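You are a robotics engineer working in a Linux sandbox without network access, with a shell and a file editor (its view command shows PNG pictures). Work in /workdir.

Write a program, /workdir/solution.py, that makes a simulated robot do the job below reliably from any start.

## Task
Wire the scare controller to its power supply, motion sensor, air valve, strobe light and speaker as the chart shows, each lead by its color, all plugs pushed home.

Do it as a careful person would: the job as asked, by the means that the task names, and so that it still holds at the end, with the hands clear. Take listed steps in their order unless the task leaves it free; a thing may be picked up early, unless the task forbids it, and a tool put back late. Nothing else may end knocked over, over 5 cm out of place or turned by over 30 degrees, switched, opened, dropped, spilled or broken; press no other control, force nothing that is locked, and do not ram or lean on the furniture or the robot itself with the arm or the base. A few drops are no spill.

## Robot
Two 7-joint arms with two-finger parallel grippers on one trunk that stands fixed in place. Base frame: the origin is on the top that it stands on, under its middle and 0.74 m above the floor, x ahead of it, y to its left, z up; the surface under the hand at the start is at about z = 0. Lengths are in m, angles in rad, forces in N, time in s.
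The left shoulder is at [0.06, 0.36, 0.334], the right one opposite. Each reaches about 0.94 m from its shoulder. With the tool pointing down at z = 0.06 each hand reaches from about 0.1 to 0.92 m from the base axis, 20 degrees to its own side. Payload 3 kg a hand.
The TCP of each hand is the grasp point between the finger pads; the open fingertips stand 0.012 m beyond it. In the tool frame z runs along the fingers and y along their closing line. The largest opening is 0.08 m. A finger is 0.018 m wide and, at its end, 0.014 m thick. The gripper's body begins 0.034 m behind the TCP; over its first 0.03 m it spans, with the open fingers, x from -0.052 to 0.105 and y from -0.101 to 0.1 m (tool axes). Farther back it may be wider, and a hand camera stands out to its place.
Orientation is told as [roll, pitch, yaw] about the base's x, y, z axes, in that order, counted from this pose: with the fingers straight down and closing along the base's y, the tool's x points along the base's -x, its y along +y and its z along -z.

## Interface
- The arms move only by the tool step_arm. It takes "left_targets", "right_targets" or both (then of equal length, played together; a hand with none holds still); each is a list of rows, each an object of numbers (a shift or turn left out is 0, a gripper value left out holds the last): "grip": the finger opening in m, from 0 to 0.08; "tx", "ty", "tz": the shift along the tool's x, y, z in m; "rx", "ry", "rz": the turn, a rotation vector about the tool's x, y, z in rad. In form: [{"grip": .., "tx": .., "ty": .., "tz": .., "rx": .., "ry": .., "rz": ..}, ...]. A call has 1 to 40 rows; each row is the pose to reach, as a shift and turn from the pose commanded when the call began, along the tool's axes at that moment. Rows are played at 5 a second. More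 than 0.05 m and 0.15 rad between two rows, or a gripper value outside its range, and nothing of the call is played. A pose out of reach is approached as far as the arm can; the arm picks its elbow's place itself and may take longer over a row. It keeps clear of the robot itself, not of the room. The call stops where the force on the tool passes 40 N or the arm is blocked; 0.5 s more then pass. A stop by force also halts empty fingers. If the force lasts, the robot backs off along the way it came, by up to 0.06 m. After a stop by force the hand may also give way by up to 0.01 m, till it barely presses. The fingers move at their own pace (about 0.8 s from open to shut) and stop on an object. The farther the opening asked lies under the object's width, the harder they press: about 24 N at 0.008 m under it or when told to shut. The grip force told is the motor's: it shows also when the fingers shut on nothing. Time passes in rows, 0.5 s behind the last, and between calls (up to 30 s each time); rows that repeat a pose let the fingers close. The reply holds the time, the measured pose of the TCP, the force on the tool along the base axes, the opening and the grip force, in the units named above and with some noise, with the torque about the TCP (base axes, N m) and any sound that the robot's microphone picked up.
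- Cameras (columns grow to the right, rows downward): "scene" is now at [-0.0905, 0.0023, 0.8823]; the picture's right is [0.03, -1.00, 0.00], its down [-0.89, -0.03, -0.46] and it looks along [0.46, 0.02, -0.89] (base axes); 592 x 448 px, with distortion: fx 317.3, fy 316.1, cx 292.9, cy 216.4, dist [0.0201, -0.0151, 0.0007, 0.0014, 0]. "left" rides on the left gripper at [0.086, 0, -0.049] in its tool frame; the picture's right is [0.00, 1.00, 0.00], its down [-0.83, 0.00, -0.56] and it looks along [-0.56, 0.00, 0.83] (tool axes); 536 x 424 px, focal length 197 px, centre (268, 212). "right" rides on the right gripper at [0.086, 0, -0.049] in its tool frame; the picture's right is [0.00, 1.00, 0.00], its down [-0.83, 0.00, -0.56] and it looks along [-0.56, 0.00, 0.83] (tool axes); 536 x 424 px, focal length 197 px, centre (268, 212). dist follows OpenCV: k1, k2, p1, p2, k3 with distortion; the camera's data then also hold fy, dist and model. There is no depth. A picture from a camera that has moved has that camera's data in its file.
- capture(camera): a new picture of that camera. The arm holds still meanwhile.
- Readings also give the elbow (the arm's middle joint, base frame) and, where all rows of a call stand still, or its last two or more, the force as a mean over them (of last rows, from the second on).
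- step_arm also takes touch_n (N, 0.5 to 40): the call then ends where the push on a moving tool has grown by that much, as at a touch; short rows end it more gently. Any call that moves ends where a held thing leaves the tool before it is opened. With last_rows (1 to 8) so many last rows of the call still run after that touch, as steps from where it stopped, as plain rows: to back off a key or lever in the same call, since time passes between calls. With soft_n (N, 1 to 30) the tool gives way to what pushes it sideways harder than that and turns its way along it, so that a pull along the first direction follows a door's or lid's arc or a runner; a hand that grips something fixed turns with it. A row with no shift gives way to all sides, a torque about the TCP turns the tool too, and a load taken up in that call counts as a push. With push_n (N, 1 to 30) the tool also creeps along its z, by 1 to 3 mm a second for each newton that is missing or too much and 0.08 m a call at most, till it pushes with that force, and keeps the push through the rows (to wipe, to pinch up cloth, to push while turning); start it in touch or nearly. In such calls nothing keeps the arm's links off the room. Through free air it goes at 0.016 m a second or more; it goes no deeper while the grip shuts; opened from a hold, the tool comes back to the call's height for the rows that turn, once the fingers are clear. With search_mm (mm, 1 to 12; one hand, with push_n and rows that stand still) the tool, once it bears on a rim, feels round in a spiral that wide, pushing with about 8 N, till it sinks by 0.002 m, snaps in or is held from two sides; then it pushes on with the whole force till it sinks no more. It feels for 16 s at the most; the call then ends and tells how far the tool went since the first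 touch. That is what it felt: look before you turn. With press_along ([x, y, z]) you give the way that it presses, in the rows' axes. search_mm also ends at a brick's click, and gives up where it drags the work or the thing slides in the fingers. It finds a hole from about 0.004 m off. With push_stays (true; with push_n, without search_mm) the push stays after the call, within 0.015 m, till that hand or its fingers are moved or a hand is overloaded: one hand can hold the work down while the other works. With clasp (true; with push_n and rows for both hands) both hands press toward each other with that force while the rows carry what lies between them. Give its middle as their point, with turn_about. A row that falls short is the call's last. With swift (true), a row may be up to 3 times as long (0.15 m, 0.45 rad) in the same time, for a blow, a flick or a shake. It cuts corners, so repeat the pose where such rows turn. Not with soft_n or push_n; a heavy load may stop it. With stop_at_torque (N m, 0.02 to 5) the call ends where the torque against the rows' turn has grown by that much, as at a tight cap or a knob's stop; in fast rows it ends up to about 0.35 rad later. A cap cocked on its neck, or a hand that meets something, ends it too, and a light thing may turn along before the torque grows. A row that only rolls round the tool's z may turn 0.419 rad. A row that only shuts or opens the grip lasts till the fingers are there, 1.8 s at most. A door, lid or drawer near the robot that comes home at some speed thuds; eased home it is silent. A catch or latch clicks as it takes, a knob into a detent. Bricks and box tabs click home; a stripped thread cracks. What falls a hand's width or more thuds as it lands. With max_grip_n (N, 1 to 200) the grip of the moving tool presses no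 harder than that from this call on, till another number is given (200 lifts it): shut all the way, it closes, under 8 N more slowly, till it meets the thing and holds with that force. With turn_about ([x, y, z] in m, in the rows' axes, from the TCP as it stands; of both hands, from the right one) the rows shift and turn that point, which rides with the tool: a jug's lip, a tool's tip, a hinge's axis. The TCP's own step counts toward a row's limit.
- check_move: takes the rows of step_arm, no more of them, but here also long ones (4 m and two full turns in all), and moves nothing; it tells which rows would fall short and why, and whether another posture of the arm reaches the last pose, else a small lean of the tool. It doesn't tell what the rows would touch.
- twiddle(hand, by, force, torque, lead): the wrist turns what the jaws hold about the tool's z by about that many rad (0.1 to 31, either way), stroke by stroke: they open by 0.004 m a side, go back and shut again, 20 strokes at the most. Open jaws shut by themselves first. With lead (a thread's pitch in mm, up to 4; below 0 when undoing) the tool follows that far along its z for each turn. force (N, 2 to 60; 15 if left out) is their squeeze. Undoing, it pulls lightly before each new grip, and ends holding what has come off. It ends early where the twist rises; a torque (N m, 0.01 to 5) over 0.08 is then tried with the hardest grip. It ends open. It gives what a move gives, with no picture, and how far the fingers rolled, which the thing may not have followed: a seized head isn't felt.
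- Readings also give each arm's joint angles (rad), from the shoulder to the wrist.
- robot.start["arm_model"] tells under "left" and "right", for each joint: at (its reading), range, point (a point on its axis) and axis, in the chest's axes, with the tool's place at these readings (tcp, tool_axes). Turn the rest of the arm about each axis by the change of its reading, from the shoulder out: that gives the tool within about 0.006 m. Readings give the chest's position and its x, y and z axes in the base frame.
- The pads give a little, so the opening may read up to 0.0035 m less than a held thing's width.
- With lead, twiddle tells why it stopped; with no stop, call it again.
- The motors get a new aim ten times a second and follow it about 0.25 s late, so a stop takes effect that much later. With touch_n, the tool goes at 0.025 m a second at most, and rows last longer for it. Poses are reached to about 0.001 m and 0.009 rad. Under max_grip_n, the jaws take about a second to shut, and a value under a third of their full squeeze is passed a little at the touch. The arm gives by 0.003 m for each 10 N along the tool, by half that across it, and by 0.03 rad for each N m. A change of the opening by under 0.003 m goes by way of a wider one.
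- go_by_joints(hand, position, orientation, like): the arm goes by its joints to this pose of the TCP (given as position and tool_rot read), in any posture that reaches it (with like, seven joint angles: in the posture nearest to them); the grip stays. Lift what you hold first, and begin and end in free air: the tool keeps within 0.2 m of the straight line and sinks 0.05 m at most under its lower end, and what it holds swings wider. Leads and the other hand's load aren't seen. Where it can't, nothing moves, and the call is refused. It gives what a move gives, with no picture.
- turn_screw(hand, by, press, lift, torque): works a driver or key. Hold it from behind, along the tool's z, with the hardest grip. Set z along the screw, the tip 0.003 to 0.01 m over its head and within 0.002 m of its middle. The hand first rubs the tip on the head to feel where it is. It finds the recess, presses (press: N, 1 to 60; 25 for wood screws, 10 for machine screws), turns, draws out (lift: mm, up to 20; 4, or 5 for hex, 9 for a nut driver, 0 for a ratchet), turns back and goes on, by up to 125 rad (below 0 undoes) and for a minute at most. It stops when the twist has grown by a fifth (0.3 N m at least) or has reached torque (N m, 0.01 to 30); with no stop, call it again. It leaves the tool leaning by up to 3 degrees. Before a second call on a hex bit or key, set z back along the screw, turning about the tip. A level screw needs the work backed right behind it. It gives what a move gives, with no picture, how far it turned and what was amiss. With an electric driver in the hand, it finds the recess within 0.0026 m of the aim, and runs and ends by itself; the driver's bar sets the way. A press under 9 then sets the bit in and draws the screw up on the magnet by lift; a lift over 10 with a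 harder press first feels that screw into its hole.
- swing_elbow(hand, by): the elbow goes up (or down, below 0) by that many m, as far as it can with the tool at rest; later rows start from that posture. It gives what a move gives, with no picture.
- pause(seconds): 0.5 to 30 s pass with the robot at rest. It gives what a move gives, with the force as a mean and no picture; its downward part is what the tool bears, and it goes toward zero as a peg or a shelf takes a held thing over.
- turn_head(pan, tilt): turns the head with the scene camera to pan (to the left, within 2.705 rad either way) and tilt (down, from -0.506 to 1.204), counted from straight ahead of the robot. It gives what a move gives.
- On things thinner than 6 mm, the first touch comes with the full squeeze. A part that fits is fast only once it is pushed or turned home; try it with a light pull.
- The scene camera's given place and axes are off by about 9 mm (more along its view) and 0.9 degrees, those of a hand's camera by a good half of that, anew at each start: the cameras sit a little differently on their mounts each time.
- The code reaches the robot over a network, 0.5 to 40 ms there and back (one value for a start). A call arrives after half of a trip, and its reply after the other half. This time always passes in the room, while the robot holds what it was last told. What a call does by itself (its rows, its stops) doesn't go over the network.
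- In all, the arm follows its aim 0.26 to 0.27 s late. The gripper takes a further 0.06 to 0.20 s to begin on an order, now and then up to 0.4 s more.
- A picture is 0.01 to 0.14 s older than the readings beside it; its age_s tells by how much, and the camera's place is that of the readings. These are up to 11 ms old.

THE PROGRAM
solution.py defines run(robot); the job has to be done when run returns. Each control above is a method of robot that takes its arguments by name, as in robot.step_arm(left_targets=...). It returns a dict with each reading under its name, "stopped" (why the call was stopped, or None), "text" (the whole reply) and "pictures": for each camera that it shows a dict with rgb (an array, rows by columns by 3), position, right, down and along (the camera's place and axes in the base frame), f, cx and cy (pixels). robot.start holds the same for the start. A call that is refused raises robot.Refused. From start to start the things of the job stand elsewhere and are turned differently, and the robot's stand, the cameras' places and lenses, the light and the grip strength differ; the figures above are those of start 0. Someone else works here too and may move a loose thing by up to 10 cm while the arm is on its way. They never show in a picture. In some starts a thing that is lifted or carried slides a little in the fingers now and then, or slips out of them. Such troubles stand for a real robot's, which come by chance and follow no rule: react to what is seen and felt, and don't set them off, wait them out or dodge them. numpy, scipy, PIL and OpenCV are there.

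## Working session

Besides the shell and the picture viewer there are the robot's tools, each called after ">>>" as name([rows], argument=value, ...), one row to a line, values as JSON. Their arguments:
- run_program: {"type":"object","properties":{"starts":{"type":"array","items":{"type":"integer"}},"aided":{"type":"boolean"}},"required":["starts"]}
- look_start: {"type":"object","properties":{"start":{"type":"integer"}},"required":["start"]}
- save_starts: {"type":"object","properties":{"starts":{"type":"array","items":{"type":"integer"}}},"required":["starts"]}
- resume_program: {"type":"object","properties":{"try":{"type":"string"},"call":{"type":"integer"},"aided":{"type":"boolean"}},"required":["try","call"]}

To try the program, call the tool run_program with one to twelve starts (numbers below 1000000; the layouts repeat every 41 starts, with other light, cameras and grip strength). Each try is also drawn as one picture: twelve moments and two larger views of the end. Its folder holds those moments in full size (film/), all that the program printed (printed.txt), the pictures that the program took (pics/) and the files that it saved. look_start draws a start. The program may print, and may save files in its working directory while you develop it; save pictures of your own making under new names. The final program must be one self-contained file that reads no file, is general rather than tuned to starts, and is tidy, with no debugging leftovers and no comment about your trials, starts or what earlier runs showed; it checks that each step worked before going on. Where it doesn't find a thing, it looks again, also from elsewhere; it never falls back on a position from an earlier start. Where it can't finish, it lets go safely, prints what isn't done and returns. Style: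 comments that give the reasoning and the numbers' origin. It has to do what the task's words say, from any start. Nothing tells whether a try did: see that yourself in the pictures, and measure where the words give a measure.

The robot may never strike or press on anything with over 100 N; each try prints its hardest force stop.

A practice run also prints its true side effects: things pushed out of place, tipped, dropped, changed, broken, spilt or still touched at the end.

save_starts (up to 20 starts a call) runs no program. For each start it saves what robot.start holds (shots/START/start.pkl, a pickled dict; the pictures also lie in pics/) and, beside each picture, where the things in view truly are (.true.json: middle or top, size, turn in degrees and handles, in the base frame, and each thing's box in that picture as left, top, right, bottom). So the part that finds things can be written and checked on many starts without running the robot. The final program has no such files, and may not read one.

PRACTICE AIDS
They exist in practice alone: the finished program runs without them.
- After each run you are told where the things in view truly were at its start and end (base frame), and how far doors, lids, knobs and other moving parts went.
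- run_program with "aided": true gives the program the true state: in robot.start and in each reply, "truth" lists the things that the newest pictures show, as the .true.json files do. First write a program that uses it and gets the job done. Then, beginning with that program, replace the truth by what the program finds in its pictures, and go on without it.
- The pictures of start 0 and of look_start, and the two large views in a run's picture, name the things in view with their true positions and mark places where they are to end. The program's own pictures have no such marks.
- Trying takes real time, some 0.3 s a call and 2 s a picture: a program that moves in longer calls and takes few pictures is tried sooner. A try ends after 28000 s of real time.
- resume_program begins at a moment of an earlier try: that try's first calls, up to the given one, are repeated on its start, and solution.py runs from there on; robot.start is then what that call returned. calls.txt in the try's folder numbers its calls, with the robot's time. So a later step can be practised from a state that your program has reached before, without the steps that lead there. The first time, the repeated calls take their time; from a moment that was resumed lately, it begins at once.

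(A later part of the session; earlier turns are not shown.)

```bash
cd /workdir/dev; cat p6_plan.py
```

```text
# ---------------------------------------------------------------- planning
LEAN = 0.26          # lifts the hand's front over the devices, and keeps its camera off the bench
CARRY_Z = 0.105      # the hand and a held plug pass over the devices
STAND_OFF = 0.020    # from a plug's body to the device before the push: the longer pins are 14 mm
ACROSS, REVERSED, ALONG, CABLE = "across", "reversed", "along", "cable"
# What the opening reads with a good hold: a plug is 14 by 30 mm, a cable 3.5 mm thick.
HELD_WIDTH = {ACROSS: (0.0110, 0.0160), REVERSED: (0.0110, 0.0160), ALONG: (0.0110, 0.0350),
              CABLE: (0.001, 0.0055)}


@functools.lru_cache(None)
def hand_outline(opening):
    """Points on the hand's underside, in tool axes."""
    inner = opening / 2

    def both_sides(xs, ys, z):
        return [(x, side * y, z) for x in xs for y in ys for side in (1, -1)]

    return np.array(
        both_sides((-0.009, 0.0, 0.009), inner + np.array([0.0, 0.007, 0.014]), 0.012)  # fingers
        + both_sides((-0.009, 0.009), [inner + 0.016], -0.008)
        + both_sides((-0.011, 0.011), [inner + 0.022], -0.02)
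        + both_sides((-0.018, 0.018), np.linspace(0.0, 0.101, 11), -0.034)              # palm
        + both_sides((-0.032, 0.032), np.linspace(0.0, 0.104, 5), -0.06)
        + both_sides([-0.052], (0.0, 0.02), -0.045)                                     # its nose
        + both_sides(np.linspace(0.03, 0.104, 7), (0.0, 0.012, 0.024), -0.036))         # camera


class Obstacles:
    """Boxes that stand on the bench, each turned about the vertical."""

    def __init__(self, board, filled=(), plugs=()):
        self.boxes = []
        for box in FIXTURES:
            self.add(board.origin, board.yaw, box)
        for socket in filled:            # with the stiff first piece of its cable
            self.add(board.socket(socket), board.yaw, ((-0.05, 0.0), (-0.008, 0.008), (0, 0.0495)))
        for side in (1, -1):             # the arms' bases, with the room that they are given
            self.add(shoulder(side), 0.0, ((-0.2, 0.095), (-0.095, 0.095), (0, 0.4)))
        self.add(np.zeros(3), 0.0, ((-0.2, 0.06), (-0.055, 0.055), (0, 1.0)))        # the mast
        for plug in plugs:
            top = plug.centre[2] + 0.008
            self.add(plug.centre, plug.yaw, ((-0.016, 0.016), (-0.0078, 0.0078), (0, top)))
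            self.add(plug.centre, plug.yaw, ((-0.028, 0.028), (-0.003, 0.003), (0, top - 0.005)))
        self.boxes = np.array(self.boxes)

    def add(self, origin, yaw, box):
        middle = origin + turn_z(yaw) @ np.mean(box, axis=1)
        halves = np.ptp(box[:2], axis=1) / 2
        self.boxes.append([*middle[:2], np.cos(yaw), np.sin(yaw), *halves, box[2][1]])

    def gap(self, pose, opening):
        """The least room between the hand and any of them; below 0 they touch."""
        points = pose[:3] + hand_outline(opening) @ tool_axes(pose).T
        x, y, cos, sin, half_x, half_y, top = self.boxes.T[:, :, None]
        dx, dy = points[:, 0] - x, points[:, 1] - y
        return np.maximum.reduce([abs(dx * cos + dy * sin) - half_x,
                                  abs(dy * cos - dx * sin) - half_y, points[:, 2] - top]).min()


@dataclasses.dataclass
class Grasp:
    """One way to take a plug, or its cable.

    ACROSS takes the body by its sides with the pin ahead: only so can it be plugged in.  The
    hand is 0.2 m long in the way it closes, so next to the board or in a crowd that doesn't
    fit; then the plug is first laid elsewhere, taken REVERSED, ALONG its body or by its CABLE.
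    """
    hand: Hand
    kind: str
    turn: float                          # from the plug's heading to the tool's
    lean: float
    opening: float
    low: float = 0.0015                  # from the plug's underside up to the fingertips
    aside: float = 0.0                   # shifts the fingers across the plug
    cost: float = 0.0

    def pose(self, plug, near):
        """The pose in which the fingers shut; near is a yaw that settles the whole turns."""
        pose = make_pose(plug.centre, near + wrap(plug.yaw + self.turn - near), self.lean)
        if self.kind == ALONG:           # the fingertips rest on the pin and the sleeve
            shift = [self.aside, 0.0, -0.012 - 0.003]
        else:
            radius = 0.002 if self.kind == CABLE else PLUG_HALF_WIDTH
            lowest = self.low - radius + 0.009 * np.sin(self.lean)
            shift = [0.0, self.aside, -0.012 - lowest / np.cos(self.lean)]
        return shifted(pose, tool_axes(pose) @ shift)


@dataclasses.dataclass
class Step:
    """Take the thing (the plug, or a spot on its cable); then plug it in, or lay it down."""
    cost: float
    grasp: Grasp
    plug: Plug
    thing: Plug
    yaw: float                           # of the tool as it takes hold
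    socket: int
    place: np.ndarray = None             # the tool's pose for laying it down
    laid: Plug = None                    # and how the plug will lie then
    roll: float = 0.0                    # of the tool at the socket


def in_tool_axes(plug, pose):
    axes = tool_axes(pose)
    return Plug(plug.colour, (plug.centre - pose[:3]) @ axes, axes.T @ plug.axes)


def well_held(lean):
    """A plug as it sits in the hand when all went as planned, in tool axes."""
    flat = Plug(None, [0.0, 0.0, PLUG_HALF_WIDTH], np.eye(3))
    return in_tool_axes(flat, Grasp(None, ACROSS, 0.0, lean, 0.0).pose(flat, 0.0))


def socket_pose(board, socket, held, gap, roll):
    """The tool's pose with the held plug (given in tool axes) level and gap short of home."""
    lean = np.clip(np.arctan2(held.axes[2, 0], -held.axes[0, 0]), 0.05, 0.5)
    pose = make_pose(board.socket(socket), board.yaw, lean, roll)
    pin = tool_axes(pose) @ held.place([PLUG_HALF_LENGTH + 0.006, 0.0, 0.0])
    return shifted(pose, (0.006 - gap) * heading(board.yaw) - pin)


def ways_to_socket(board, socket, hands):
    """{(hand, lean): (roll, cost)}: with which least roll about the pin each of them gets there."""
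    obstacles = Obstacles(board, set(range(len(SOCKETS))) - {socket})
    ways = {}
    for hand, lean in itertools.product(hands, (LEAN, 0.17, 0.35, 0.09)):
        for roll in -hand.side * np.arange(0.0, 0.25, 0.04):
            poses = [socket_pose(board, socket, well_held(lean), gap, roll) for gap in (0, STAND_OFF)]
            if all(hand.reaches(pose) and obstacles.gap(pose, 0.024) > 0.002 for pose in poses):
                ways[hand, lean] = roll, abs(roll) + 0.4 * hand.strain(poses[1])
                break
    return ways


class Outlook:
    """Looks ahead for the order in which the fewest plugs get buried.

    A lead that is plugged in arches out over the bench.  A loose plug that it comes to lie on
    is hard to get at, the more so if both ends are in and it can no longer be drawn away.
    Costs are rough odds of a mishap, scaled so that laying a plug elsewhere costs about 1.
    """

    def __init__(self, job, bench, ends):
        self.job, self.board, self.bench, self.ends = job, job.board, bench, ends
        self.now = frozenset(job.filled)
        self.leads = {colour: frozenset(sockets) for colour, sockets in job.wiring.items()}
        for name in ("plug", "course", "burial", "risk", "to_go"):
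            setattr(self, name, functools.lru_cache(None)(getattr(self, name)))

    def plug(self, socket, filled):
        """Where this end will be when these sockets of its lead are filled."""
        if socket in filled:
            return Plug(None, self.board.to_base(SOCKETS[socket] - [0.015, 0, 0]), self.board.axes)
        plug = self.ends[socket]
        for mate in filled - self.now:   # the cable draws it along, or pushes it if bent tight
            span = np.linalg.norm(plug.centre - self.board.entry(mate))
            shift = np.clip(span, 0.22, CABLE_LENGTH[plug.colour] - 0.04) - span
            plug = plug.changed([shift, 0.0, 0.0, 0.0, 0.0, 0.0])
        return plug

    def course(self, colour, filled):
        """Points on the lead then, and how far they may be off."""
        sockets = self.job.wiring[colour]
        if filled <= self.now or not self.now.union(self.ends).issuperset(sockets):
            return self.board.to_base(GRID[self.bench.maps[colour] > 0.5]), 0.03
        # A cubic curve that leaves both plugs straight and is as long as the cable.
        t = np.linspace(0.0, 1.0, 25)[:, None]
        weights = np.hstack([(1 - t) ** 3, 3 * t * (1 - t) ** 2, 3 * t * t * (1 - t), t ** 3])
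        for handle in np.arange(0.08, 0.4, 0.02):
            first, last = (self.plug(socket, filled).place(
                [[-0.015, 0, 0], [-0.015 - max(handle, 0.2 * (socket in filled)), 0, 0]])
                for socket in sockets)
            course = weights @ np.vstack([first, last[::-1]])
            if lengths_along(course)[-1] > CABLE_LENGTH[colour]:
                break
        return course, 0.05

    def cover(self, points, colour, filled):
        """The odds that the lead will pass over a plug at each of the points."""
        course, spread = self.course(colour, filled)
        gaps = np.linalg.norm((points[..., None, :] - course)[..., :2], axis=-1)
        return np.exp(-(gaps.min(axis=-1, initial=1.0) / spread) ** 2)

    def burial(self, socket, own_filled, colour, filled):
        neck = self.plug(socket, own_filled).place([-0.012, 0.0, 0.0])
        if len(filled) == 2:             # a loop hampers the other leads wherever it lies
            return 0.1 + 3.0 * self.cover(neck, colour, filled)
        return 1.2 * self.cover(neck, colour, filled) if filled else 0.0

    def risk(self, socket, filled):
        """The cost of taking this end when these sockets are filled."""
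        own = self.ends[socket].colour
        own_filled = filled & self.leads[own]
        plug = self.plug(socket, own_filled)
        x, y, _ = self.board.from_base(plug.centre)
        # Next to the board or the stand it needs a move first, and plugs that stand out of
        # the sockets above it would keep the hand off altogether.
        cramped = -x < 0.06 + 0.045 * abs(np.sin(plug.yaw - self.board.yaw)) or y > 0.34
        shut_in = -x < 0.075 and any(abs(SOCKET_Y[other] - y) < 0.13 for other in filled)
        return 1.4 * cramped + 2.5 * shut_in + sum(
            self.burial(socket, own_filled, colour, filled & sockets)
            for colour, sockets in self.leads.items() if colour != own)

    def to_go(self, filled, spared=None):
        """The least cost of all that then remains; spared is an end that runs no risk."""
        return min((self.risk(socket, filled) * (socket != spared)
                    + self.to_go(filled | {socket}, spared)
                    for socket in self.ends if socket not in filled), default=0.0)


class Planner:
    """Finds the best ways to deal with one plug, given the bench as it lies."""

    def __init__(self, job, outlook, socket):
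        plug, bench = outlook.ends[socket], outlook.bench
        self.job, self.board, self.bench, self.outlook = job, job.board, bench, outlook
        self.plug, self.socket, self.ways = plug, socket, job.ways[socket]
        self.loose = [p for plugs in bench.plugs.values() for p in plugs if p is not plug]
        self.obstacles = Obstacles(self.board, job.filled, self.loose)
        left, right = job.wiring[plug.colour]
        self.side, mate = (1, right) if socket == left else (-1, left)
        # The lead's far end: the other socket, the other plug, or out of sight.
        self.anchored = mate in job.filled
        self.far_end = next((p.centre for p in self.loose if p.colour == plug.colour), None)
        if self.anchored:
            self.far_end = self.board.entry(mate)
        self.course = bench.trace(plug.colour, plug.place([-0.025, 0.0, 0.0]), self.far_end)
        self.others = [colour for colour in HUES if colour != plug.colour]
        self.fixed = [colour for colour in self.others if job.filled & outlook.leads[colour]]
        # The leads that can't give way: those with both ends in, or with one end in nearby.
        self.arches = [colour for colour in self.fixed if job.filled >= outlook.leads[colour] or any(
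            np.linalg.norm(self.board.entry(end) - plug.centre) < 0.14
            for end in job.filled & outlook.leads[colour])]
        # Lifted from under one of them, a plug would hook it and pull it out.
        crossings = list(bench.crossings(plug, self.course, self.arches))
        self.pinned_at = max(crossings + [0.04] * (socket in job.caught), default=None)
        self.crossed = len(bench.crossings(plug, self.course, self.others)) > 0

    def mishaps(self, *key):
        return self.job.mishaps[(self.socket, *key)]

    def holds(self, grasp, thing, margin=0.0):
        """The tool's poses (they differ by whole turns) in which this grasp is clear to make."""
        # A cable lies easiest if its plug is turned to the board from its own side.
        poses = [grasp.pose(thing, self.side * quarters * np.pi / 2) for quarters in (1, -3)]
        poses = [pose for pose in poses if grasp.hand.reaches(pose, margin)
                 and grasp.hand.reaches(at_height(pose, CARRY_Z), margin)]
        least = margin + (0.0005 if grasp.kind == ALONG else 0.0015)
        return poses if poses and self.obstacles.gap(poses[0], grasp.opening) > least else []

    def in_the_way(self, grasp, thing):
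        """The cost of the cables that lie where the fingers come down and close."""
        pose = grasp.pose(thing, 0.0)

        def share(inner, colours):
            across = np.arange(inner, grasp.opening / 2 + 0.016, 0.002)
            tips = patch_of(np.arange(-0.01, 0.011, 0.002), np.r_[across, -across], 0.012)
            found = self.bench.cables(pose[:3] + tips @ tool_axes(pose).T, colours)
            return min(0.7, 8 * found.mean()) + 2 * found.mean()

        if grasp.kind == CABLE:
            return 2.0 * max(share(0.0, self.others), share(0.006, [thing.colour]))
        if grasp.kind == ALONG:
            return max(0.4 * share(0.014, self.others), share(0.014, self.arches))
        # Fingertips 4.5 mm up pass over a lying cable, though not over one that hangs.
        lying = max(share(0.007, self.others), share(0.0105, [thing.colour]))
        return max((0.4 if grasp.low > 0.004 else 2.0) * lying, share(0.007, self.arches))

    def rate(self, grasp, thing):
        """The grasp's steps without their sequel, with what speaks against them as cost."""
        poses = self.holds(grasp, thing)
        if not poses:
            return []
        cost = (grasp.cost + self.in_the_way(grasp, thing)
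                + 0.3 * (self.obstacles.gap(poses[0], grasp.opening) < 0.003)
                + 0.1 * (grasp.hand is not self.job.hand)
                + 0.5 * self.mishaps(grasp.kind) + 0.5 * self.mishaps(grasp.kind, grasp.hand))
        if grasp.kind == CABLE:
            cost += sum(np.linalg.norm(spot - thing.centre) < 0.02 for spot in self.job.awkward)
        else:
            cost += max(4.0 * (self.pinned_at is not None), 2.0 * (thing.covered > 0.05),
                        0.6 * self.crossed)
        return [Step(cost + grasp.hand.strain(pose), grasp, self.plug, thing, pose[3], self.socket)
                for pose in poses]

    @staticmethod
    def by_the_sides(hand, kind, lean):
        """A low hold is the better one: held high, a plug tips when its pin meets the rim."""
        turn = 0.0 if kind == ACROSS else np.pi
        return [Grasp(hand, kind, turn, lean, opening, low, aside,
                      abs(lean - LEAN) + 60 * (low - 0.0015) + 10 * (0.028 - opening + abs(aside)))
                for opening, aside in ((0.028, 0.0), (0.022, 0.0), (0.024, 0.002), (0.024, -0.002))
                for low in (0.0015, 0.0045)]

    @staticmethod
    def by_the_ends(hand, turn):
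        """Askew, the pads hold two opposite corners; the plug may turn as they close."""
        askew = min(abs(np.cos(turn)), 0.5)
        return [Grasp(hand, ALONG, turn, lean, 0.040, aside=aside,
                      cost=0.3 + askew + 0.2 * lean + 30 * abs(aside))
                for lean in (0.09, 0.25, 0.33, 0.40) for aside in (0.0, -0.003, 0.003, 0.0055)]

    def plug_in(self):
        """The best step that takes the plug straight to its socket, or None."""
        steps = []
        for (hand, lean), (roll, cost) in self.ways.items() if self.plug.match else ():
            for grasp in self.by_the_sides(hand, ACROSS, lean):
                for step in self.rate(grasp, self.plug):
                    step.roll = roll
                    step.cost += cost + 0.6 * (self.side * step.yaw < -np.pi / 2)
                    steps.append(step)
        return min(steps, key=lambda step: step.cost, default=None)

    def ready(self, centre, yaw):
        """Whether a plug that lay there could be taken to its socket, with room to spare."""
        plug = Plug(None, centre, turn_z(yaw))
        return any(self.holds(Grasp(hand, ACROSS, 0.0, lean, 0.034), plug, 0.008)
                   for hand, lean in self.ways if lean == LEAN or (hand, LEAN) not in self.ways)

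    def spots(self, trailing):
        """(cost, centre, yaw) of places to lay the plug down, the cheapest first."""
        plug = self.plug
        grid = patch_of(np.arange(-0.34, -0.09, 0.015), np.arange(-0.40, 0.35, 0.015))
        centres = self.board.to_base(grid.reshape(-1, 3)) + [0.0, 0.0, PLUG_HALF_WIDTH]
        shift = (centres - plug.centre)[:, :2]
        distance = np.linalg.norm(shift, axis=1, keepdims=True)
        if trailing:                     # a dragged plug ends up pointing back the way it came
            yaws = np.arctan2(-shift[:, 1:], -shift[:, :1])
            cost = 9.0 * (distance < 0.06)
            if self.pinned_at is not None:                   # straight back, and well clear
                cost += abs(wrap(yaws - plug.yaw)) + 9.0 * (distance < self.pinned_at + 0.06)
        else:
            turns = np.linspace(-0.9, 0.9, 7)
            yaws = np.tile(plug.yaw + turns, (len(centres), 1))
            cost = 0.35 * abs(turns) + 9.0 * (distance < 0.03)
        cost += 2.0 * distance
        if self.far_end is not None:
            span = np.linalg.norm((centres - self.far_end)[:, :2], axis=1, keepdims=True)
            if self.anchored:            # it must not get taut
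                cost += 9.0 * (span > CABLE_LENGTH[plug.colour] - 0.07)
            else:                        # the stiff cable would push its other plug away
                pushed = np.linalg.norm((plug.centre - self.far_end)[:2]) - span
                cost += 2.0 * np.maximum(pushed - 0.03, 0)
        along = np.stack([np.cos(yaws), np.sin(yaws), 0 * yaws], axis=-1)
        aside = np.cross([0.0, 0.0, 1.0], along)
        under = [self.bench.cables(centres[:, None] + x * along + y * aside, self.others)
                 for x in np.linspace(-0.024, 0.024, 5) for y in np.linspace(-0.028, 0.028, 15)]
        cost += 5.0 * np.mean(under, axis=0)
        for colour in self.others:       # the loops that are still to come
            if not self.job.filled >= self.outlook.leads[colour]:
                cost += 0.4 * self.outlook.cover(centres, colour, self.outlook.leads[colour])[:, None]
        for other in self.loose:
            cost += 9.0 * (np.linalg.norm(centres - other.centre, axis=1, keepdims=True) < 0.04)
        for flat in np.argsort(cost, axis=None):
            at = np.unravel_index(flat, cost.shape)
            if cost[at] > 5.0:
                return
            centre, yaw = centres[at[0]], yaws[at]
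            # Let go, the springy cable turns the plug part of the way back to where it would
            # point by itself; a lead bends over some 0.25 m when its end is moved sideways.
            free = plug.yaw + np.arctan((centre - plug.centre) @ plug.axes[:, 1] / 0.25)
            back = 0.0 if trailing else 0.6 * wrap(free - yaw)
            if all(self.ready(centre, yaw + t) for t in (min(back, 0) - 0.15, max(back, 0) + 0.15)):
                yield cost[at], centre, yaw

    def plug_holds(self):
        """The best step, still without its place, of each sort of grasp on the plug itself."""
        for hand in self.job.hands:
            sorts = [self.by_the_sides(hand, kind, lean)
                     for kind in (ACROSS, REVERSED) for lean in (LEAN, 0.09)]
            facing = self.board.yaw - self.plug.yaw
            turns = [facing, *(eighths * np.pi / 4 for eighths in (-3, -2, -1, 1, 2, 3))]
            for grasps in sorts + [self.by_the_ends(hand, turn) for turn in turns]:
                rated = [step for grasp in grasps for step in self.rate(grasp, self.plug)]
                if rated and self.plug.match:
                    yield min(rated, key=lambda step: step.cost), 0.0

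    def cable_holds(self):
        """The best steps that take the cable, each with how far behind the plug they take it."""
        course, colour = self.course, self.plug.colour
        behind = 0.025 + lengths_along(course)
        own = self.bench.maps[colour][self.bench.cell(course)]
        rated = []
        for i in range(6, len(course) - 6, 3):
            # Behind a plug in its socket the cable hangs in the air for about 0.1 m.
            hanging = self.anchored and behind[-1] - behind[i] < 0.11
            if hanging or own[i - 3:i + 4].min() < 0.15 or behind[i] < (self.pinned_at or 0) + 0.02:
                continue
            dx, dy, _ = course[i - 5] - course[i + 5]
            spot = Plug(colour, [*course[i, :2], 0.002], turn_z(np.arctan2(dy, dx)))
            for hand, turn in itertools.product(self.job.hands, (0.0, np.pi)):
                grasp = Grasp(hand, CABLE, turn, 0.0, 0.015, 0.0, cost=0.8 + 3.0 * behind[i])
                rated += [(step, behind[i]) for step in self.rate(grasp, spot)]
        return sorted(rated, key=lambda pair: pair[0].cost)[:40]

    def sweep(self, start, end):
        """The cost of leads that hang from their sockets in the way of fingers going low."""
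        points = np.linspace(start, end, 12)[:, None, None] + patch_of(*[np.arange(-5, 6) * 0.004] * 2)
        hanging = self.bench.cables(points, self.fixed) * (self.board.depth(points) < 0.14)
        return 1.5 * min(1.0, 30 * hanging.mean())

    def lay_elsewhere(self):
        """The best step that brings the plug to where it can be taken to its socket, or None."""
        spots = [list(itertools.islice(self.spots(trailing), 60)) for trailing in (False, True)]
        best = None
        for step, behind in [*self.plug_holds(), *self.cable_holds()]:
            grasp = step.grasp
            trailing = grasp.kind == CABLE and (behind > 0.075 or self.pinned_at is not None)
            for cost, centre, yaw in spots[bool(trailing)]:
                if best and step.cost + cost >= best.cost:
                    break
                middle = [*(centre - behind * heading(yaw))[:2], step.thing.centre[2]]
                place = grasp.pose(Plug(None, middle, turn_z(yaw)), step.yaw)
                spare = CABLE_LENGTH[self.plug.colour] - behind - 0.05
                if self.anchored and np.linalg.norm(middle - self.far_end) > spare:
                    continue
                if (grasp.hand.reaches(place, 0.02)
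                        and self.obstacles.gap(place, grasp.opening) > 0.003):
                    cost += step.cost
                    if grasp.kind == CABLE:
                        cost += self.sweep(step.thing.centre, middle)
                    if not best or cost < best.cost:
                        laid = Plug(self.plug.colour, centre, turn_z(yaw))
                        best = dataclasses.replace(step, cost=cost, place=place, laid=laid)
        return best
```

```bash
cd /workdir/dev; cat p5_hand.py; cat harness.py
```

```text
# ---------------------------------------------------------------- moving
HIGH_Z = 0.22        # a move by joints may sink 0.05 m and tilt; the devices are 0.112 m high


class Trouble(Exception):
    """A step did not work out; the bench is looked at anew."""


class Hand:
    """One arm.  Every move is reckoned from the measured pose, so errors don't add up."""

    def __init__(self, job, name, side):
        self.job, self.robot, self.name, self.side = job, job.robot, name, side
        self.mount = np.zeros(6)
        self.yaw = 0.0                   # counted on through half turns, like the wrist joint
        self.elbow_room = False

    def read(self, what):
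        return np.array(self.job.reading[f"{self.name}_{what}"], float)

    @property
    def pose(self):
        yaw, roll, pitch = Rotation.from_euler("xyz", self.read("tool_rot")).as_euler("ZXY")
        return make_pose(self.read("position"), self.yaw + wrap(yaw - self.yaw), -pitch, roll)

    @property
    def width(self):
        return float(self.read("gripper_width"))

    @property
    def holding(self):
        return self.width > 0.001 and self.read("grasp_force") > 3.0

    def span(self, pose):
        """From the shoulder to the wrist, which lies 0.207 m up the tool and 0.088 m aside."""
        axes = tool_axes(pose)
        x, y, z = (pose[:3] - 0.207 * axes[:, 2] - shoulder(self.side)) @ axes
        return np.hypot(np.hypot(x, y) - 0.088, z)

    def roll(self, pose):
        """About how far the last joint is turned in."""
        arm = pose[:3] - 0.207 * tool_axes(pose)[:, 2] - shoulder(self.side)
        return self.side * (np.arctan2(arm[1], arm[0]) - pose[3])

    def reaches(self, pose, margin=0.0):
        """A quick judgement from the arm's model: the elbow's range gives spans of 0.213 to
        0.719 m, and the last joint rolls from -2.08 to 3.65 rad.  Under 0.25 m or -1.9 rad the
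        arm helps itself by swinging its elbow out by some 0.1 m."""
        span, roll = self.span(pose), self.roll(pose)
        least_span, least_roll = 0.25, -1.9
        if self.elbow_room:
            least_span, least_roll = 0.235, max(-2.4, -1.7 - 15 * (span - 0.235))
        return least_span + margin < span < 0.708 - margin and least_roll < roll < 3.4

    def strain(self, pose):
        """A cost for poses that fold the arm or its wrist tightly."""
        return 0.5 * (self.span(pose) < 0.3) + 0.5 * (self.roll(pose) < -1.9)

    def rows(self, poses, grip=None):
        start = self.pose
        axes = tool_axes(start)
        rows = []
        for pose in poses:
            shift = axes.T @ (pose[:3] - start[:3])
            turn = Rotation.from_matrix(axes.T @ tool_axes(pose)).as_rotvec()
            row = dict(zip(("tx", "ty", "tz", "rx", "ry", "rz"), map(float, np.r_[shift, turn])))
            if grip is not None:
                row["grip"] = float(grip)
            rows.append(row)
        return {self.name + "_targets": rows}

    def path(self, waypoints, step, turn):
        poses, last = [], self.pose
        for pose in waypoints:
            change = pose - last
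            count = max(np.linalg.norm(change[:3]) / step, np.linalg.norm(change[3:]) / turn, 1)
            poses += list(np.linspace(last, pose, int(np.ceil(count)) + 1)[1:])
            last = pose
        return poses

    def can_follow(self, *waypoints):
        try:
            reply = self.robot.check_move(**self.rows(self.path(waypoints, 0.25, 1.0)))
        except self.robot.Refused:
            return False
        return "fall short" not in reply["text"]

    def play(self, poses, grip=None, **options):
        """One call; tells whether it ran to its end."""
        reply = self.job.reading = self.robot.step_arm(**self.rows(poses, grip), **options)
        self.yaw = poses[-1][3]
        self.yaw = self.pose[3]
        return not reply["stopped"] and "out of reach" not in reply["text"]

    def try_move(self, *waypoints, grip=None, step=0.04, hold=0, **options):
        poses = self.path(waypoints, step, 0.125) + [waypoints[-1]] * hold
        while poses:
            # A call has 40 rows at most, and its rotation vectors must stay under half a turn.
            turned = np.cumsum(np.linalg.norm(np.diff([self.pose, *poses], axis=0)[:, 3:], axis=1))
            count = min(40, np.searchsorted(turned, 2.7))
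            if not self.play(poses[:count], grip, **options):
                return False
            poses = poses[count:]
        return True

    def move(self, *waypoints, **options):
        if not self.try_move(*waypoints, **options):
            raise Trouble(self.job.reading["stopped"] or "a pose is out of reach")

    def travel(self, pose):
        """Go to a pose high over the bench and arrive with the elbow upright.  Left to
        itself, the elbow wanders from move to move, and in time it would meet the wall."""
        if self.pose[2] < HIGH_Z - 0.01:
            self.move(at_height(self.pose, HIGH_Z))
        inward = -self.roll(make_pose(pose[:3]))
        turn = Rotation.from_matrix(tool_axes(pose) @ DOWN).as_euler("xyz")
        try:
            self.job.reading = self.robot.go_by_joints(
                hand=self.name, position=pose[:3].tolist(), orientation=turn.tolist(),
                like=[inward, 0.3, 0.0, 1.9, 0.0, 1.2, inward])
            self.yaw = pose[3]
        except self.robot.Refused:
            note("go_by_joints refused")
            self.move(pose)
        if self.job.reading["stopped"]:
            raise Trouble(self.job.reading["stopped"])

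    def lower(self, pose, touch_n=4.0):
        """Go down the last bit gently; gives how far above the pose the hand has ended."""
        creep = [shifted(pose, [0.0, 0.0, 0.001 * mm]) for mm in range(4, -1, -1)]
        self.try_move(*creep, step=0.0025, touch_n=touch_n)
        return self.pose[2] - pose[2]

    def press(self, direction, force, **options):
        along = direction @ tool_axes(self.pose)
        self.play([self.pose] * 5, push_n=force, press_along=along.tolist(), **options)

    def grip(self, opening):
        self.play([self.pose], opening)

    def withdraw(self, opening):
        """Leave a plug in its socket.  A press leaves the arm's aim some 7 mm ahead of the
        hand, and the next move makes up for that: so this one must lead away from the device."""
        self.grip(opening)
        back = shifted(self.pose, -0.009 * heading(self.job.board.yaw))
        self.move(shifted(back, [0.0, 0.0, 0.003]), at_height(back, CARRY_Z + 0.01), step=0.025)

    def look(self):
        view = View(self.robot.capture(camera=self.name)["pictures"][self.name], self.mount)
        pose, inner = self.pose, self.width / 2
        for side in (1, -1):             # the pads are dark, and they mirror any plug's colour
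            finger = ((-0.0095, 0.0095), (side * (inner - 0.001), side * (inner + 0.015)),
                      (-0.034, 0.0125))
            view.mark(view.blind, pose[:3] + box_corners(finger) @ tool_axes(pose).T)
        view.dark |= view.blind
        board = self.job.board
        for box in (PLATE, DEVICES):
            view.mark(view.dark, board.to_base(box_corners(box)))
        for socket in self.job.filled:
            view.mark(view.blind, board.to_base(SOCKETS[socket] + box_corners(SEATED_PLUG)))
        return view


# ---- development harness
import pickle as _pickle, time as _time, traceback as _tb
np.set_printoptions(suppress=True, precision=4, linewidth=220)
LOG = []
_out = open('log.txt', 'w'); _print = print
def dbg(*a): _print(*a, file=_out, flush=True)
def print(*a):
    dbg('>>', *a); NOTES.append('!! ' + ' '.join(map(str, a)).replace('Once more for the ', '')[:60])
    if 'lead:' not in str(a[0]) and 'All ten' not in str(a[0]): _print(*a)
class _Spy:
    def __init__(s, robot):
        s._r = robot; s.start = robot.start; s.Refused = robot.Refused; s.last = robot.start; s.n = 0; s.checks = 0; s.elbow = 0
        s.truth = robot.start.get('truth')
        LOG.append(('start', None, dict(robot.start)))
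    def __getattr__(s, name):
        f = getattr(s._r, name)
        def call(**kw):
            s.n += 1
            r = f(**kw)
            if name == 'check_move':
                s.checks += 1
                if 'fall short' in r['text'] and VERBOSE > 1: dbg('      check:', r['text'][:260].replace('\n', ' '))
                return r
            if name == 'capture':
                s.truth = r.get('truth')
                p = dict(r['pictures'][kw['camera']])
                LOG.append(('capture', s.n, dict(camera=kw['camera'], picture=p, truth=s.truth, reading={k: v for k, v in s.last.items() if k not in ('pictures', 'arm_model')})))
                if VERBOSE: dbg('    #%d picture %d %s' % (s.n, len(LOG) - 1, kw['camera']))
                return r
            s.last = r; s.elbow = min(s.elbow, r['right_elbow'][1])
            h = 'left' if 'left_targets' in kw or kw.get('hand') == 'left' else 'right'
            extra = [l for l in r['text'].split('\n') if not l.startswith(('left_', 'right_', 'chest', 'head', 'clock', 'left joint', 'right joint', 'stopped', 'hardest', 'stops so far'))]
            if VERBOSE: dbg('    #%d %s t=%.1f' % (s.n, h[0], r['clock']), r[h + '_position'], r[h + '_tool_rot'], 'F', r[h + '_ft_force'], 'w', r[h + '_gripper_width'], {k: v for k, v in kw.items() if 'targets' not in k and name != 'go_by_joints' and k != 'press_along'} or '', (r['stopped'] or '')[:110], ' '.join(extra)[:230], ('J %s' % r[h + '_joint angles']) if name == 'go_by_joints' else '')
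            return r
        return call
VERBOSE = 1
_run = run
def run(robot):
    global SPY
    SPY = _Spy(robot); t = _time.time()
    try:
        _run(SPY)
    except Exception:
        print(_tb.format_exc())
    finally:
        _print('; '.join(NOTES)[-1500:])
        print('calls', SPY.n, 'checks', SPY.checks, 'real s', round(_time.time() - t), 'clock', SPY.last['clock'], 'elbow', SPY.elbow)
        for e in LOG:
            if e[0] == 'capture': e[2]['picture']['rgb'] = cv2.imencode('.png', e[2]['picture']['rgb'])[1]
        _pickle.dump(LOG, open('log.pkl', 'wb'))
NOTES = []
def note(*a):
    dbg('==', *a); NOTES.append(' '.join(map(str, a[2:-1] if a[0] == 'step' else a)))
def truth_near(plug):
    T = [t for t in (SPY.truth or []) if t['name'] == plug.colour + ' plug']
    if not T: return ''
    t = min(T, key=lambda t: np.linalg.norm(plug.centre - t['centre']))
    c = plug.place([0.002 * (plug.colour in ('yellow', 'green')), 0, 0])
    return 'ERR %s tilt %s/%.0f yaw %s' % (((c - t['centre']) @ plug.axes * 1000).round(1), t['tilt'], 90 - np.degrees(np.arcsin(plug.axes[2, 0])), t['yaw'])
LIMIT = 1700
def enough(job):
    return job.reading['clock'] > LIMIT or sum(n.startswith('!!') for n in NOTES[-14:]) >= 7
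```

```bash
cd /workdir/dev; diff old5/p7_job.py p7_job.py | grep -v '^>' | head -220
```

```text
16,17c16,17
<         self.colour = None               # of the lead in hand
<         self.taken_at = None             # the pose in which the held plug was picked up
---
105c105
<         poses = [self.over_board(-0.03 - abs(nudge), y + nudge, 0.22, 0.0, DOWNWARD)
---
137c137
<                 start = self.board.socket(mate) - 0.04 * heading(self.board.yaw)
---
148,155d147
<     def fate_of_mate(self, mate, plug, socket):
<         """What speaks against plugging this end first: past a bend of 0.1 m, the stiff cable
<         pushes its other plug away, perhaps to where the hands can hardly take it."""
<         entry = self.board.socket(socket) - 0.04 * heading(self.board.yaw)
<         before, after = (np.linalg.norm(mate.centre - end) for end in (plug.centre, entry))
<         pushed = before - after - 0.10
<         return 3.0 * max(pushed, 0.0) + 1.5 * (abs(mate.place([pushed, 0.0, 0.0])[1]) > 0.36)
< 
157,179c149,170
<         ends = {colour: self.loose_ends(bench, colour) for colour, sockets in self.wiring.items()
<                 if not self.filled.issuperset(sockets)}
< 
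<         # One lead is finished before the next, unless it keeps giving trouble; the one nearest
<         # the board goes first, while no plugs stand out of the sockets above it.
<         def urgency(colour):
<             depths = [-self.board.from_base(plug.centre)[0] for plug, _ in ends[colour]]
<             return self.mishaps[colour] // 4, colour != self.colour, min(depths, default=1.0)
< 
<         for colour in sorted(ends, key=urgency):
<             steps = []
<             for plug, socket in ends[colour]:
<                 planner = Planner(self, bench, plug, socket)
<                 step = planner.best_step()
<                 if step:
<                     step.cost += sum(self.fate_of_mate(mate, plug, socket)
<                                      for mate, _ in ends[colour] if mate is not plug)
<                     steps.append(step)
<                 dbg("option", colour, socket, plug.centre, round(np.degrees(plug.yaw)), "m%.2f c%.2f" % (plug.match, plug.covered), "pinned", planner.pinned_at, step and (round(float(step.cost), 2), step.grasp.kind, step.grasp.hand.name, step.place))
<             if steps:
<                 self.colour = colour
<                 return min(steps, key=lambda step: step.cost)
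<         return None
---
254c245
<         deeper = 0.003 if grasp.kind in (ALONG, CABLE) else 0.0
---
262c253
<         self.taken_at = None if grasp.kind == CABLE else hand.pose
---
276c267
<         lift = [0.0, 0.0, 0.025 if step.grasp.kind == CABLE else 0.055]
---
350c341
<                 hand.grip(0.026)
---
381,382c372
<         hand.grip(opening)
<         hand.move(at_height(hand.pose, CARRY_Z + 0.01), step=0.025)
---
385c375
<         """Put a plug that is still held back where it lay, open, and lift the hand clear."""
---
389,390c379,381
<             near = np.linalg.norm((hand.pose - spot)[:2]) < 0.02
<             height = max(hand.pose[2], above[2] if near else CARRY_Z)
---
395,397c386,388
<             hand.grip(min(hand.width + 0.012, 0.08))
<         if hand.pose[2] < 0.15:
<             hand.try_move(shifted(hand.pose, [0.0, 0.0, 0.02]), at_height(hand.pose, 0.16))
---
413c404
<             self.mishaps[step.plug.colour] += 1
---
```

```bash
cd /workdir/dev; diff old5/p6_plan.py p6_plan.py | grep -v '^>' | head -150; diff old5/p1_geom.py p1_geom.py
```

```text
101a102
137,138c138,139
< class Planner:
<     """Chooses the next step for one plug, given the bench as it lies.
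---
139a141,142
143,144c146,219
<     def __init__(self, job, bench, plug, socket):
<         self.job, self.board, self.bench = job, job.board, bench
---
154c229
<             self.far_end = self.board.socket(mate) - 0.04 * heading(self.board.yaw)
---
157,158c232,237
<         self.arches = [colour for colour in self.others if job.filled & set(job.wiring[colour])]
<         # Lifted from under a lead that is plugged in, a plug would hook it and pull it out.
---
160a240
182c262
<             return min(1.0, 8 * found.mean())
---
201,202c281,285
<         if grasp.kind != CABLE:
<             cost += max(4.0 * (self.pinned_at is not None), 2.0 * (thing.covered > 0.05))
---
226c309
<         for (hand, lean), (roll, cost) in self.ways.items():
---
268a352,354
309c395
<                 grasp = Grasp(hand, CABLE, turn, 0.0, 0.02, 0.0, cost=0.8 + 3.0 * behind[i])
---
311c397,403
<         return sorted(rated, key=lambda pair: pair[0].cost)[:12]
---
330,331c422,427
<                     best = dataclasses.replace(step, cost=step.cost + cost, place=place)
<                     break
---
333,342d428
< 
<     def best_step(self):
<         """Plug it in if that is easy; each move that it has had makes the choice less choosy."""
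<         direct = self.plug_in() if self.plug.match else None
<         if direct and direct.cost < 0.8 + 0.4 * self.mishaps("moved"):
<             return direct
<         moved = self.lay_elsewhere()
<         if moved:
<             moved.cost += 0.8 + 0.3 * self.mishaps("moved")
<         return min(filter(None, (direct, moved)), key=lambda step: step.cost, default=None)
105a106,113
>     def entry(self, index):
>         """Where the cable leaves a plug that sits in this socket."""
>         return self.to_base(SOCKETS[index] - [0.04, 0.0, 0.0])
> 
>     def depth(self, points):
>         """How far the points lie in front of the devices."""
>         return -self.from_base(points)[..., 0]
> 
```

```bash
cd /workdir/dev; cat p1_geom.py p2_board.py
```

```text
"""Wire the scare controller as its chart shows.

The hand cameras measure the board, read the chart and map the leads by colour.  Then, again
and again: look at the bench, choose one step and carry it out.  A step takes a plug to its
socket, or first lays it where it can be taken well.  Nothing is assumed to have stayed where it
was, so a failed step only leads to another look.  At the end every plug is pressed home.
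"""
import collections
import dataclasses
import functools
import itertools

import cv2
import numpy as np
from scipy import ndimage, sparse
from scipy.optimize import least_squares, minimize
from scipy.sparse.csgraph import dijkstra
from scipy.spatial.transform import Rotation

# ---------------------------------------------------------------- the job's things
# Board frame: origin on the bench under the controller's middle socket, x into the
# devices' front faces, y to the left, z up.  Sizes were measured in hand-camera
# pictures and by touch; where the board stands is found anew in every run.
SOCKET_Y = np.array([0.270, 0.170, 0.088, 0.044, 0.0, -0.044, -0.088, -0.170, -0.263, -0.370])
SOCKET_Z = 0.042
SOCKETS = np.stack([np.zeros(10), SOCKET_Y, np.full(10, SOCKET_Z)], axis=1)
CONTROLLER = ((0.0, 0.090), (-0.113, 0.113), (0.014, 0.078))
PLATE = ((-0.013, 0.110), (-0.416, 0.333), (0.0, 0.014))
DEVICES = ((0.0, 0.100), (-0.410, 0.320), (0.0, 0.078))
WALL_Y = -0.600
FIXTURES = [PLATE, DEVICES,
            ((0.010, 0.050), (0.150, 0.190), (0.0, 0.098)),          # the sensor's dome
            ((0.028, 0.070), (-0.192, -0.148), (0.0, 0.112)),        # the valve's fittings
            ((-0.228, 0.100), (0.381, 0.700), (0.0, 0.020)),         # the stand of other parts
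            ((-0.228, 0.100), (0.395, 0.700), (0.0, 0.100)),         # and what is on it
            ((-0.600, 0.400), (-0.900, WALL_Y), (0.0, 2.0))]         # the wall on the right
SEATED_PLUG = ((-0.042, 0.0), (-0.0095, 0.0095), (-0.009, 0.009))    # about its socket
CABLE_LENGTH = {"yellow": 0.43, "red": 0.43, "green": 0.50, "blue": 0.43, "black": 0.43}

HANDS = ("left", "right")
DOWN = np.diag([-1.0, 1.0, -1.0])        # the tool's axes at zero roll, pitch and yaw
CAMERA = np.array([0.086, 0.0, -0.049])  # in tool axes


def shoulder(side):
    return np.array([0.06, 0.36 * side, 0.334])


def turn_z(angle):
    c, s = np.cos(angle), np.sin(angle)
    return np.array([[c, -s, 0.0], [s, c, 0.0], [0.0, 0.0, 1.0]])


def make_pose(position, yaw=0.0, lean=0.0, roll=0.0):
    """A tool pose: it faces along yaw with its camera behind, the fingers lean forward,
    and the whole hand is then rolled about the level line that it faces along."""
    return np.array([*position, yaw, lean, roll], float)


def tool_axes(pose):
    return Rotation.from_euler("ZXY", [pose[3], pose[5], -pose[4]]).as_matrix() @ DOWN


def shifted(pose, shift):
    return pose + np.r_[shift, 0.0, 0.0, 0.0]


def at_height(pose, z):
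    return shifted(pose, [0.0, 0.0, z - pose[2]])


def heading(angle):
    return np.array([np.cos(angle), np.sin(angle), 0.0])


def wrap(angle):
    return (angle + np.pi) % (2 * np.pi) - np.pi


def box_corners(box):
    return np.array([[x, y, z] for x in box[0] for y in box[1] for z in box[2]])


def patch_of(xs, ys, z=0.0):
    """A level grid of points."""
    return np.stack(np.meshgrid(xs, ys, [z], indexing="ij"), axis=-1)[:, :, 0]


class Board:
    """The place of the device board in the base frame."""

    def __init__(self, x, y, yaw):
        self.origin = np.array([x, y, 0.0])
        self.yaw = yaw
        self.axes = turn_z(yaw)

    def to_base(self, points):
        return np.asarray(points, float) @ self.axes.T + self.origin

    def from_base(self, points):
        return (np.asarray(points, float) - self.origin) @ self.axes

    def socket(self, index):
        return self.to_base(SOCKETS[index])

    def entry(self, index):
        """Where the cable leaves a plug that sits in this socket."""
        return self.to_base(SOCKETS[index] - [0.04, 0.0, 0.0])

    def depth(self, points):
        """How far the points lie in front of the devices."""
        return -self.from_base(points)[..., 0]


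class View:
    """One picture with its camera; mount is a correction (shift, turn) in camera axes."""

    def __init__(self, picture, mount=np.zeros(6)):
        self.picture = picture
        self.rgb = picture["rgb"]
        axes = np.stack([picture[k] for k in ("right", "down", "along")], axis=1)
        self.position = picture["position"] + axes @ mount[:3]
        self.axes = axes @ Rotation.from_rotvec(mount[3:]).as_matrix()
        self.focal = np.array([picture["f"], picture.get("fy", picture["f"])])
        self.centre = np.array([picture["cx"], picture["cy"]]) - 0.5
        self.dist = picture.get("dist")
        self.dark = np.zeros(self.rgb.shape[:2], np.uint8)   # where black can't be told
        self.blind = np.zeros_like(self.dark)                # where no loose lead can

    def shares(self):
        shares = colour_shares(self.rgb)
        shares["black"] *= 1 - self.dark
        return shares

    def mark(self, mask, corners):
        """Draw a convex thing into one of the masks."""
        pairs = np.array(list(itertools.combinations(corners, 2)))
        points = np.linspace(pairs[:, 0], pairs[:, 1], 30).reshape(-1, 3)
        points = points[(points - self.position) @ self.axes[:, 2] > 0.02]
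        if len(points):
            cv2.fillConvexPoly(mask, cv2.convexHull(np.int32(self.project(points).round())), 1)

    def trusted(self, pixels, colour):
        at = pixels[:, 1], pixels[:, 0]
        return (1.0 - self.blind[at]) * (1.0 - self.dark[at] * (colour == "black"))

    def slant(self, points):
        """The tangent of the angle between the vertical and the line of sight."""
        line = self.position - points
        return np.linalg.norm(line[..., :2], axis=-1) / line[..., 2]

    def project(self, points):
        local = (np.asarray(points, float) - self.position) @ self.axes
        flat = local[..., :2] / np.maximum(local[..., 2:], 1e-3)
        if self.dist is not None:
            k1, k2, p1, p2, k3 = self.dist
            x, y = flat[..., 0], flat[..., 1]
            r2 = np.minimum(x * x + y * y, 2.0)
            gain = 1 + r2 * (k1 + r2 * (k2 + r2 * k3))
            flat = np.stack([x * gain + 2 * p1 * x * y + p2 * (r2 + 2 * x * x),
                             y * gain + p1 * (r2 + 2 * y * y) + 2 * p2 * x * y], axis=-1)
        return flat * self.focal + self.centre

    def on_level(self, pixels, z):
        """Where the rays through these pixels meet the height z (distortion left out)."""
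        flat = (np.asarray(pixels, float) - self.centre) / self.focal
        rays = np.concatenate([flat, np.ones_like(flat[..., :1])], axis=-1) @ self.axes.T
        return self.position + rays * (z - self.position[2]) / np.minimum(rays[..., 2:], -1e-3)

    def sample(self, image, points, outside=0.0):
        """The image's values at a 2-D array of points in space."""
        pixels = np.clip(self.project(points), -1e4, 1e4).astype(np.float32)
        return cv2.remap(image, pixels[..., 0], pixels[..., 1], cv2.INTER_LINEAR,
                         borderMode=cv2.BORDER_CONSTANT, borderValue=(outside,) * 4)


# ---------------------------------------------------------------- finding the board
def is_orange(rgb):
    """The controller's paint, by colour ratios so that brightness doesn't matter."""
    red, green, blue = np.moveaxis(rgb.astype(np.float32) + 4, -1, 0)
    return (red > 1.65 * green) & (red < 4.0 * green) & (blue < 0.64 * green)


def rough_board(view):
    """The board to about 0.02 m, from the controller's outline; None if it isn't seen whole."""
    mask = is_orange(view.rgb).astype(np.uint8)
    for operation in (cv2.MORPH_CLOSE, cv2.MORPH_OPEN):      # lettering out, thin things out
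        mask = cv2.morphologyEx(mask, operation, np.ones((5, 5)))
    count, labels, stats, centres = cv2.connectedComponentsWithStats(mask)
    if count < 2:
        return None
    largest = 1 + np.argmax(stats[1:, cv2.CC_STAT_AREA])
    mask = (labels == largest).astype(np.float32)

    def mismatch(place):
        drawn = np.zeros(mask.shape, np.uint8)
        corners = view.project(Board(*place).to_base(box_corners(CONTROLLER)))
        cv2.fillConvexPoly(drawn, cv2.convexHull(np.round(corners * 16).astype(np.int32)), 255,
                           cv2.LINE_AA, 4)
        return np.abs(drawn / 255 - mask).sum() / mask.sum()

    middle = view.on_level(centres[largest], np.mean(CONTROLLER[2]))
    guess = np.array([middle[0] - np.mean(CONTROLLER[0]), middle[1], 0.0])
    simplex = np.vstack([guess, guess + np.diag([0.01, 0.01, 0.05])])
    best = minimize(mismatch, guess, method="Nelder-Mead",
                    options=dict(initial_simplex=simplex, xatol=3e-4, fatol=1e-3))
    return Board(*best.x) if best.fun < 0.3 else None


def round_marks(view, board):
    """Centres (board y, z) of the socket-like marks on the devices' front faces.

    A socket is a dark disc with a metal ring.  The faces are drawn flat, and a place counts
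    where the grey values within 11 mm depend on little else than the distance from it.
    """
    cell = 0.0005
    z, y = np.meshgrid(np.arange(0.0, 0.085, cell), np.arange(-0.44, 0.34, cell), indexing="ij")
    points = board.to_base(np.stack([0 * y, y, z], axis=-1))
    face = view.sample(view.rgb.astype(np.float32).mean(axis=2), points)
    seen = view.sample(np.ones(view.rgb.shape[:2], np.float32), points)
    radius = np.hypot(*np.mgrid[-22:23, -22:23])
    whole = (radius <= 22).astype(np.float32)
    mean = cv2.filter2D(face, -1, whole / whole.sum())
    spread = cv2.filter2D(face * face, -1, whole / whole.sum()) - mean ** 2
    explained = np.zeros_like(face)
    for inner in np.arange(0, 22, 1.375):
        ring = ((radius >= inner) & (radius < inner + 1.375)).astype(np.float32)
        explained += (cv2.filter2D(face, -1, ring / ring.sum()) - mean) ** 2 * ring.sum()
    score = explained / whole.sum() / (spread + 4.0)         # 4: the variance of the grain
    score[cv2.erode(seen, whole.astype(np.uint8)) < 1] = 0
    marks = []
    for row, column in np.argwhere((score > 0.5) & (score == cv2.dilate(score, np.ones((21, 21))))):
        near = np.s_[max(row - 2, 0):row + 3, max(column - 2, 0):column + 3]
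        weight = np.maximum(score[near] - 0.85 * score[row, column], 0)
        marks.append([np.average(y[near], weights=weight), np.average(z[near], weights=weight)])
    return np.array(marks).reshape(-1, 2)


def sight_sockets(view, board, rough):
    """{socket: its pixel}.  With a rough board, the controller's row of five is searched for."""
    marks = round_marks(view, board)
    found = {}
    if rough:
        for first, last in itertools.permutations(marks, 2):
            if 0.13 < first[0] - last[0] < 0.23 and abs(first[1] - last[1]) < 0.015:
                gaps = np.linalg.norm(np.linspace(first, last, 5)[:, None] - marks, axis=2)
                if gaps.min(axis=1).max() < 0.003 and abs(first[0] + last[0]) < 0.08:
                    found = dict(zip(range(2, 7), marks[gaps.argmin(axis=1)]))
    elif len(marks):
        for socket, y in enumerate(SOCKET_Y):
            gaps = np.linalg.norm(marks - [y, SOCKET_Z], axis=1)
            if gaps.min() < 0.012:
                found[socket] = marks[gaps.argmin()]
    return {socket: view.project(board.to_base([0.0, *mark])) for socket, mark in found.items()}


def adjust(board, sightings):
    """The board and both cameras' mounts that explain all (hand, picture, sockets) best.

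    Gives the board, {hand: mount} and the typical miss in pixels.
    """
    def misses(values):
        fitted, mounts = Board(*values[:3]), dict(zip(HANDS, values[3:].reshape(2, 6)))
        return np.concatenate([
            (View(picture, mounts[hand]).project(fitted.socket(list(sockets)))
             - list(sockets.values())).ravel() for hand, picture, sockets in sightings])

    # Pixels are good to about 0.4; a mount is off by some 6 mm and half a degree.
    spread = np.tile([0.006] * 3 + [0.01] * 3, 2)
    start = np.r_[board.origin[:2], board.yaw, np.zeros(12)]
    best = least_squares(lambda values: np.r_[misses(values) / 0.4, values[3:] / spread], start,
                         loss="soft_l1", f_scale=2.0, x_scale=0.01).x
    return Board(*best[:3]), dict(zip(HANDS, best[3:].reshape(2, 6))), np.median(abs(misses(best)))
```

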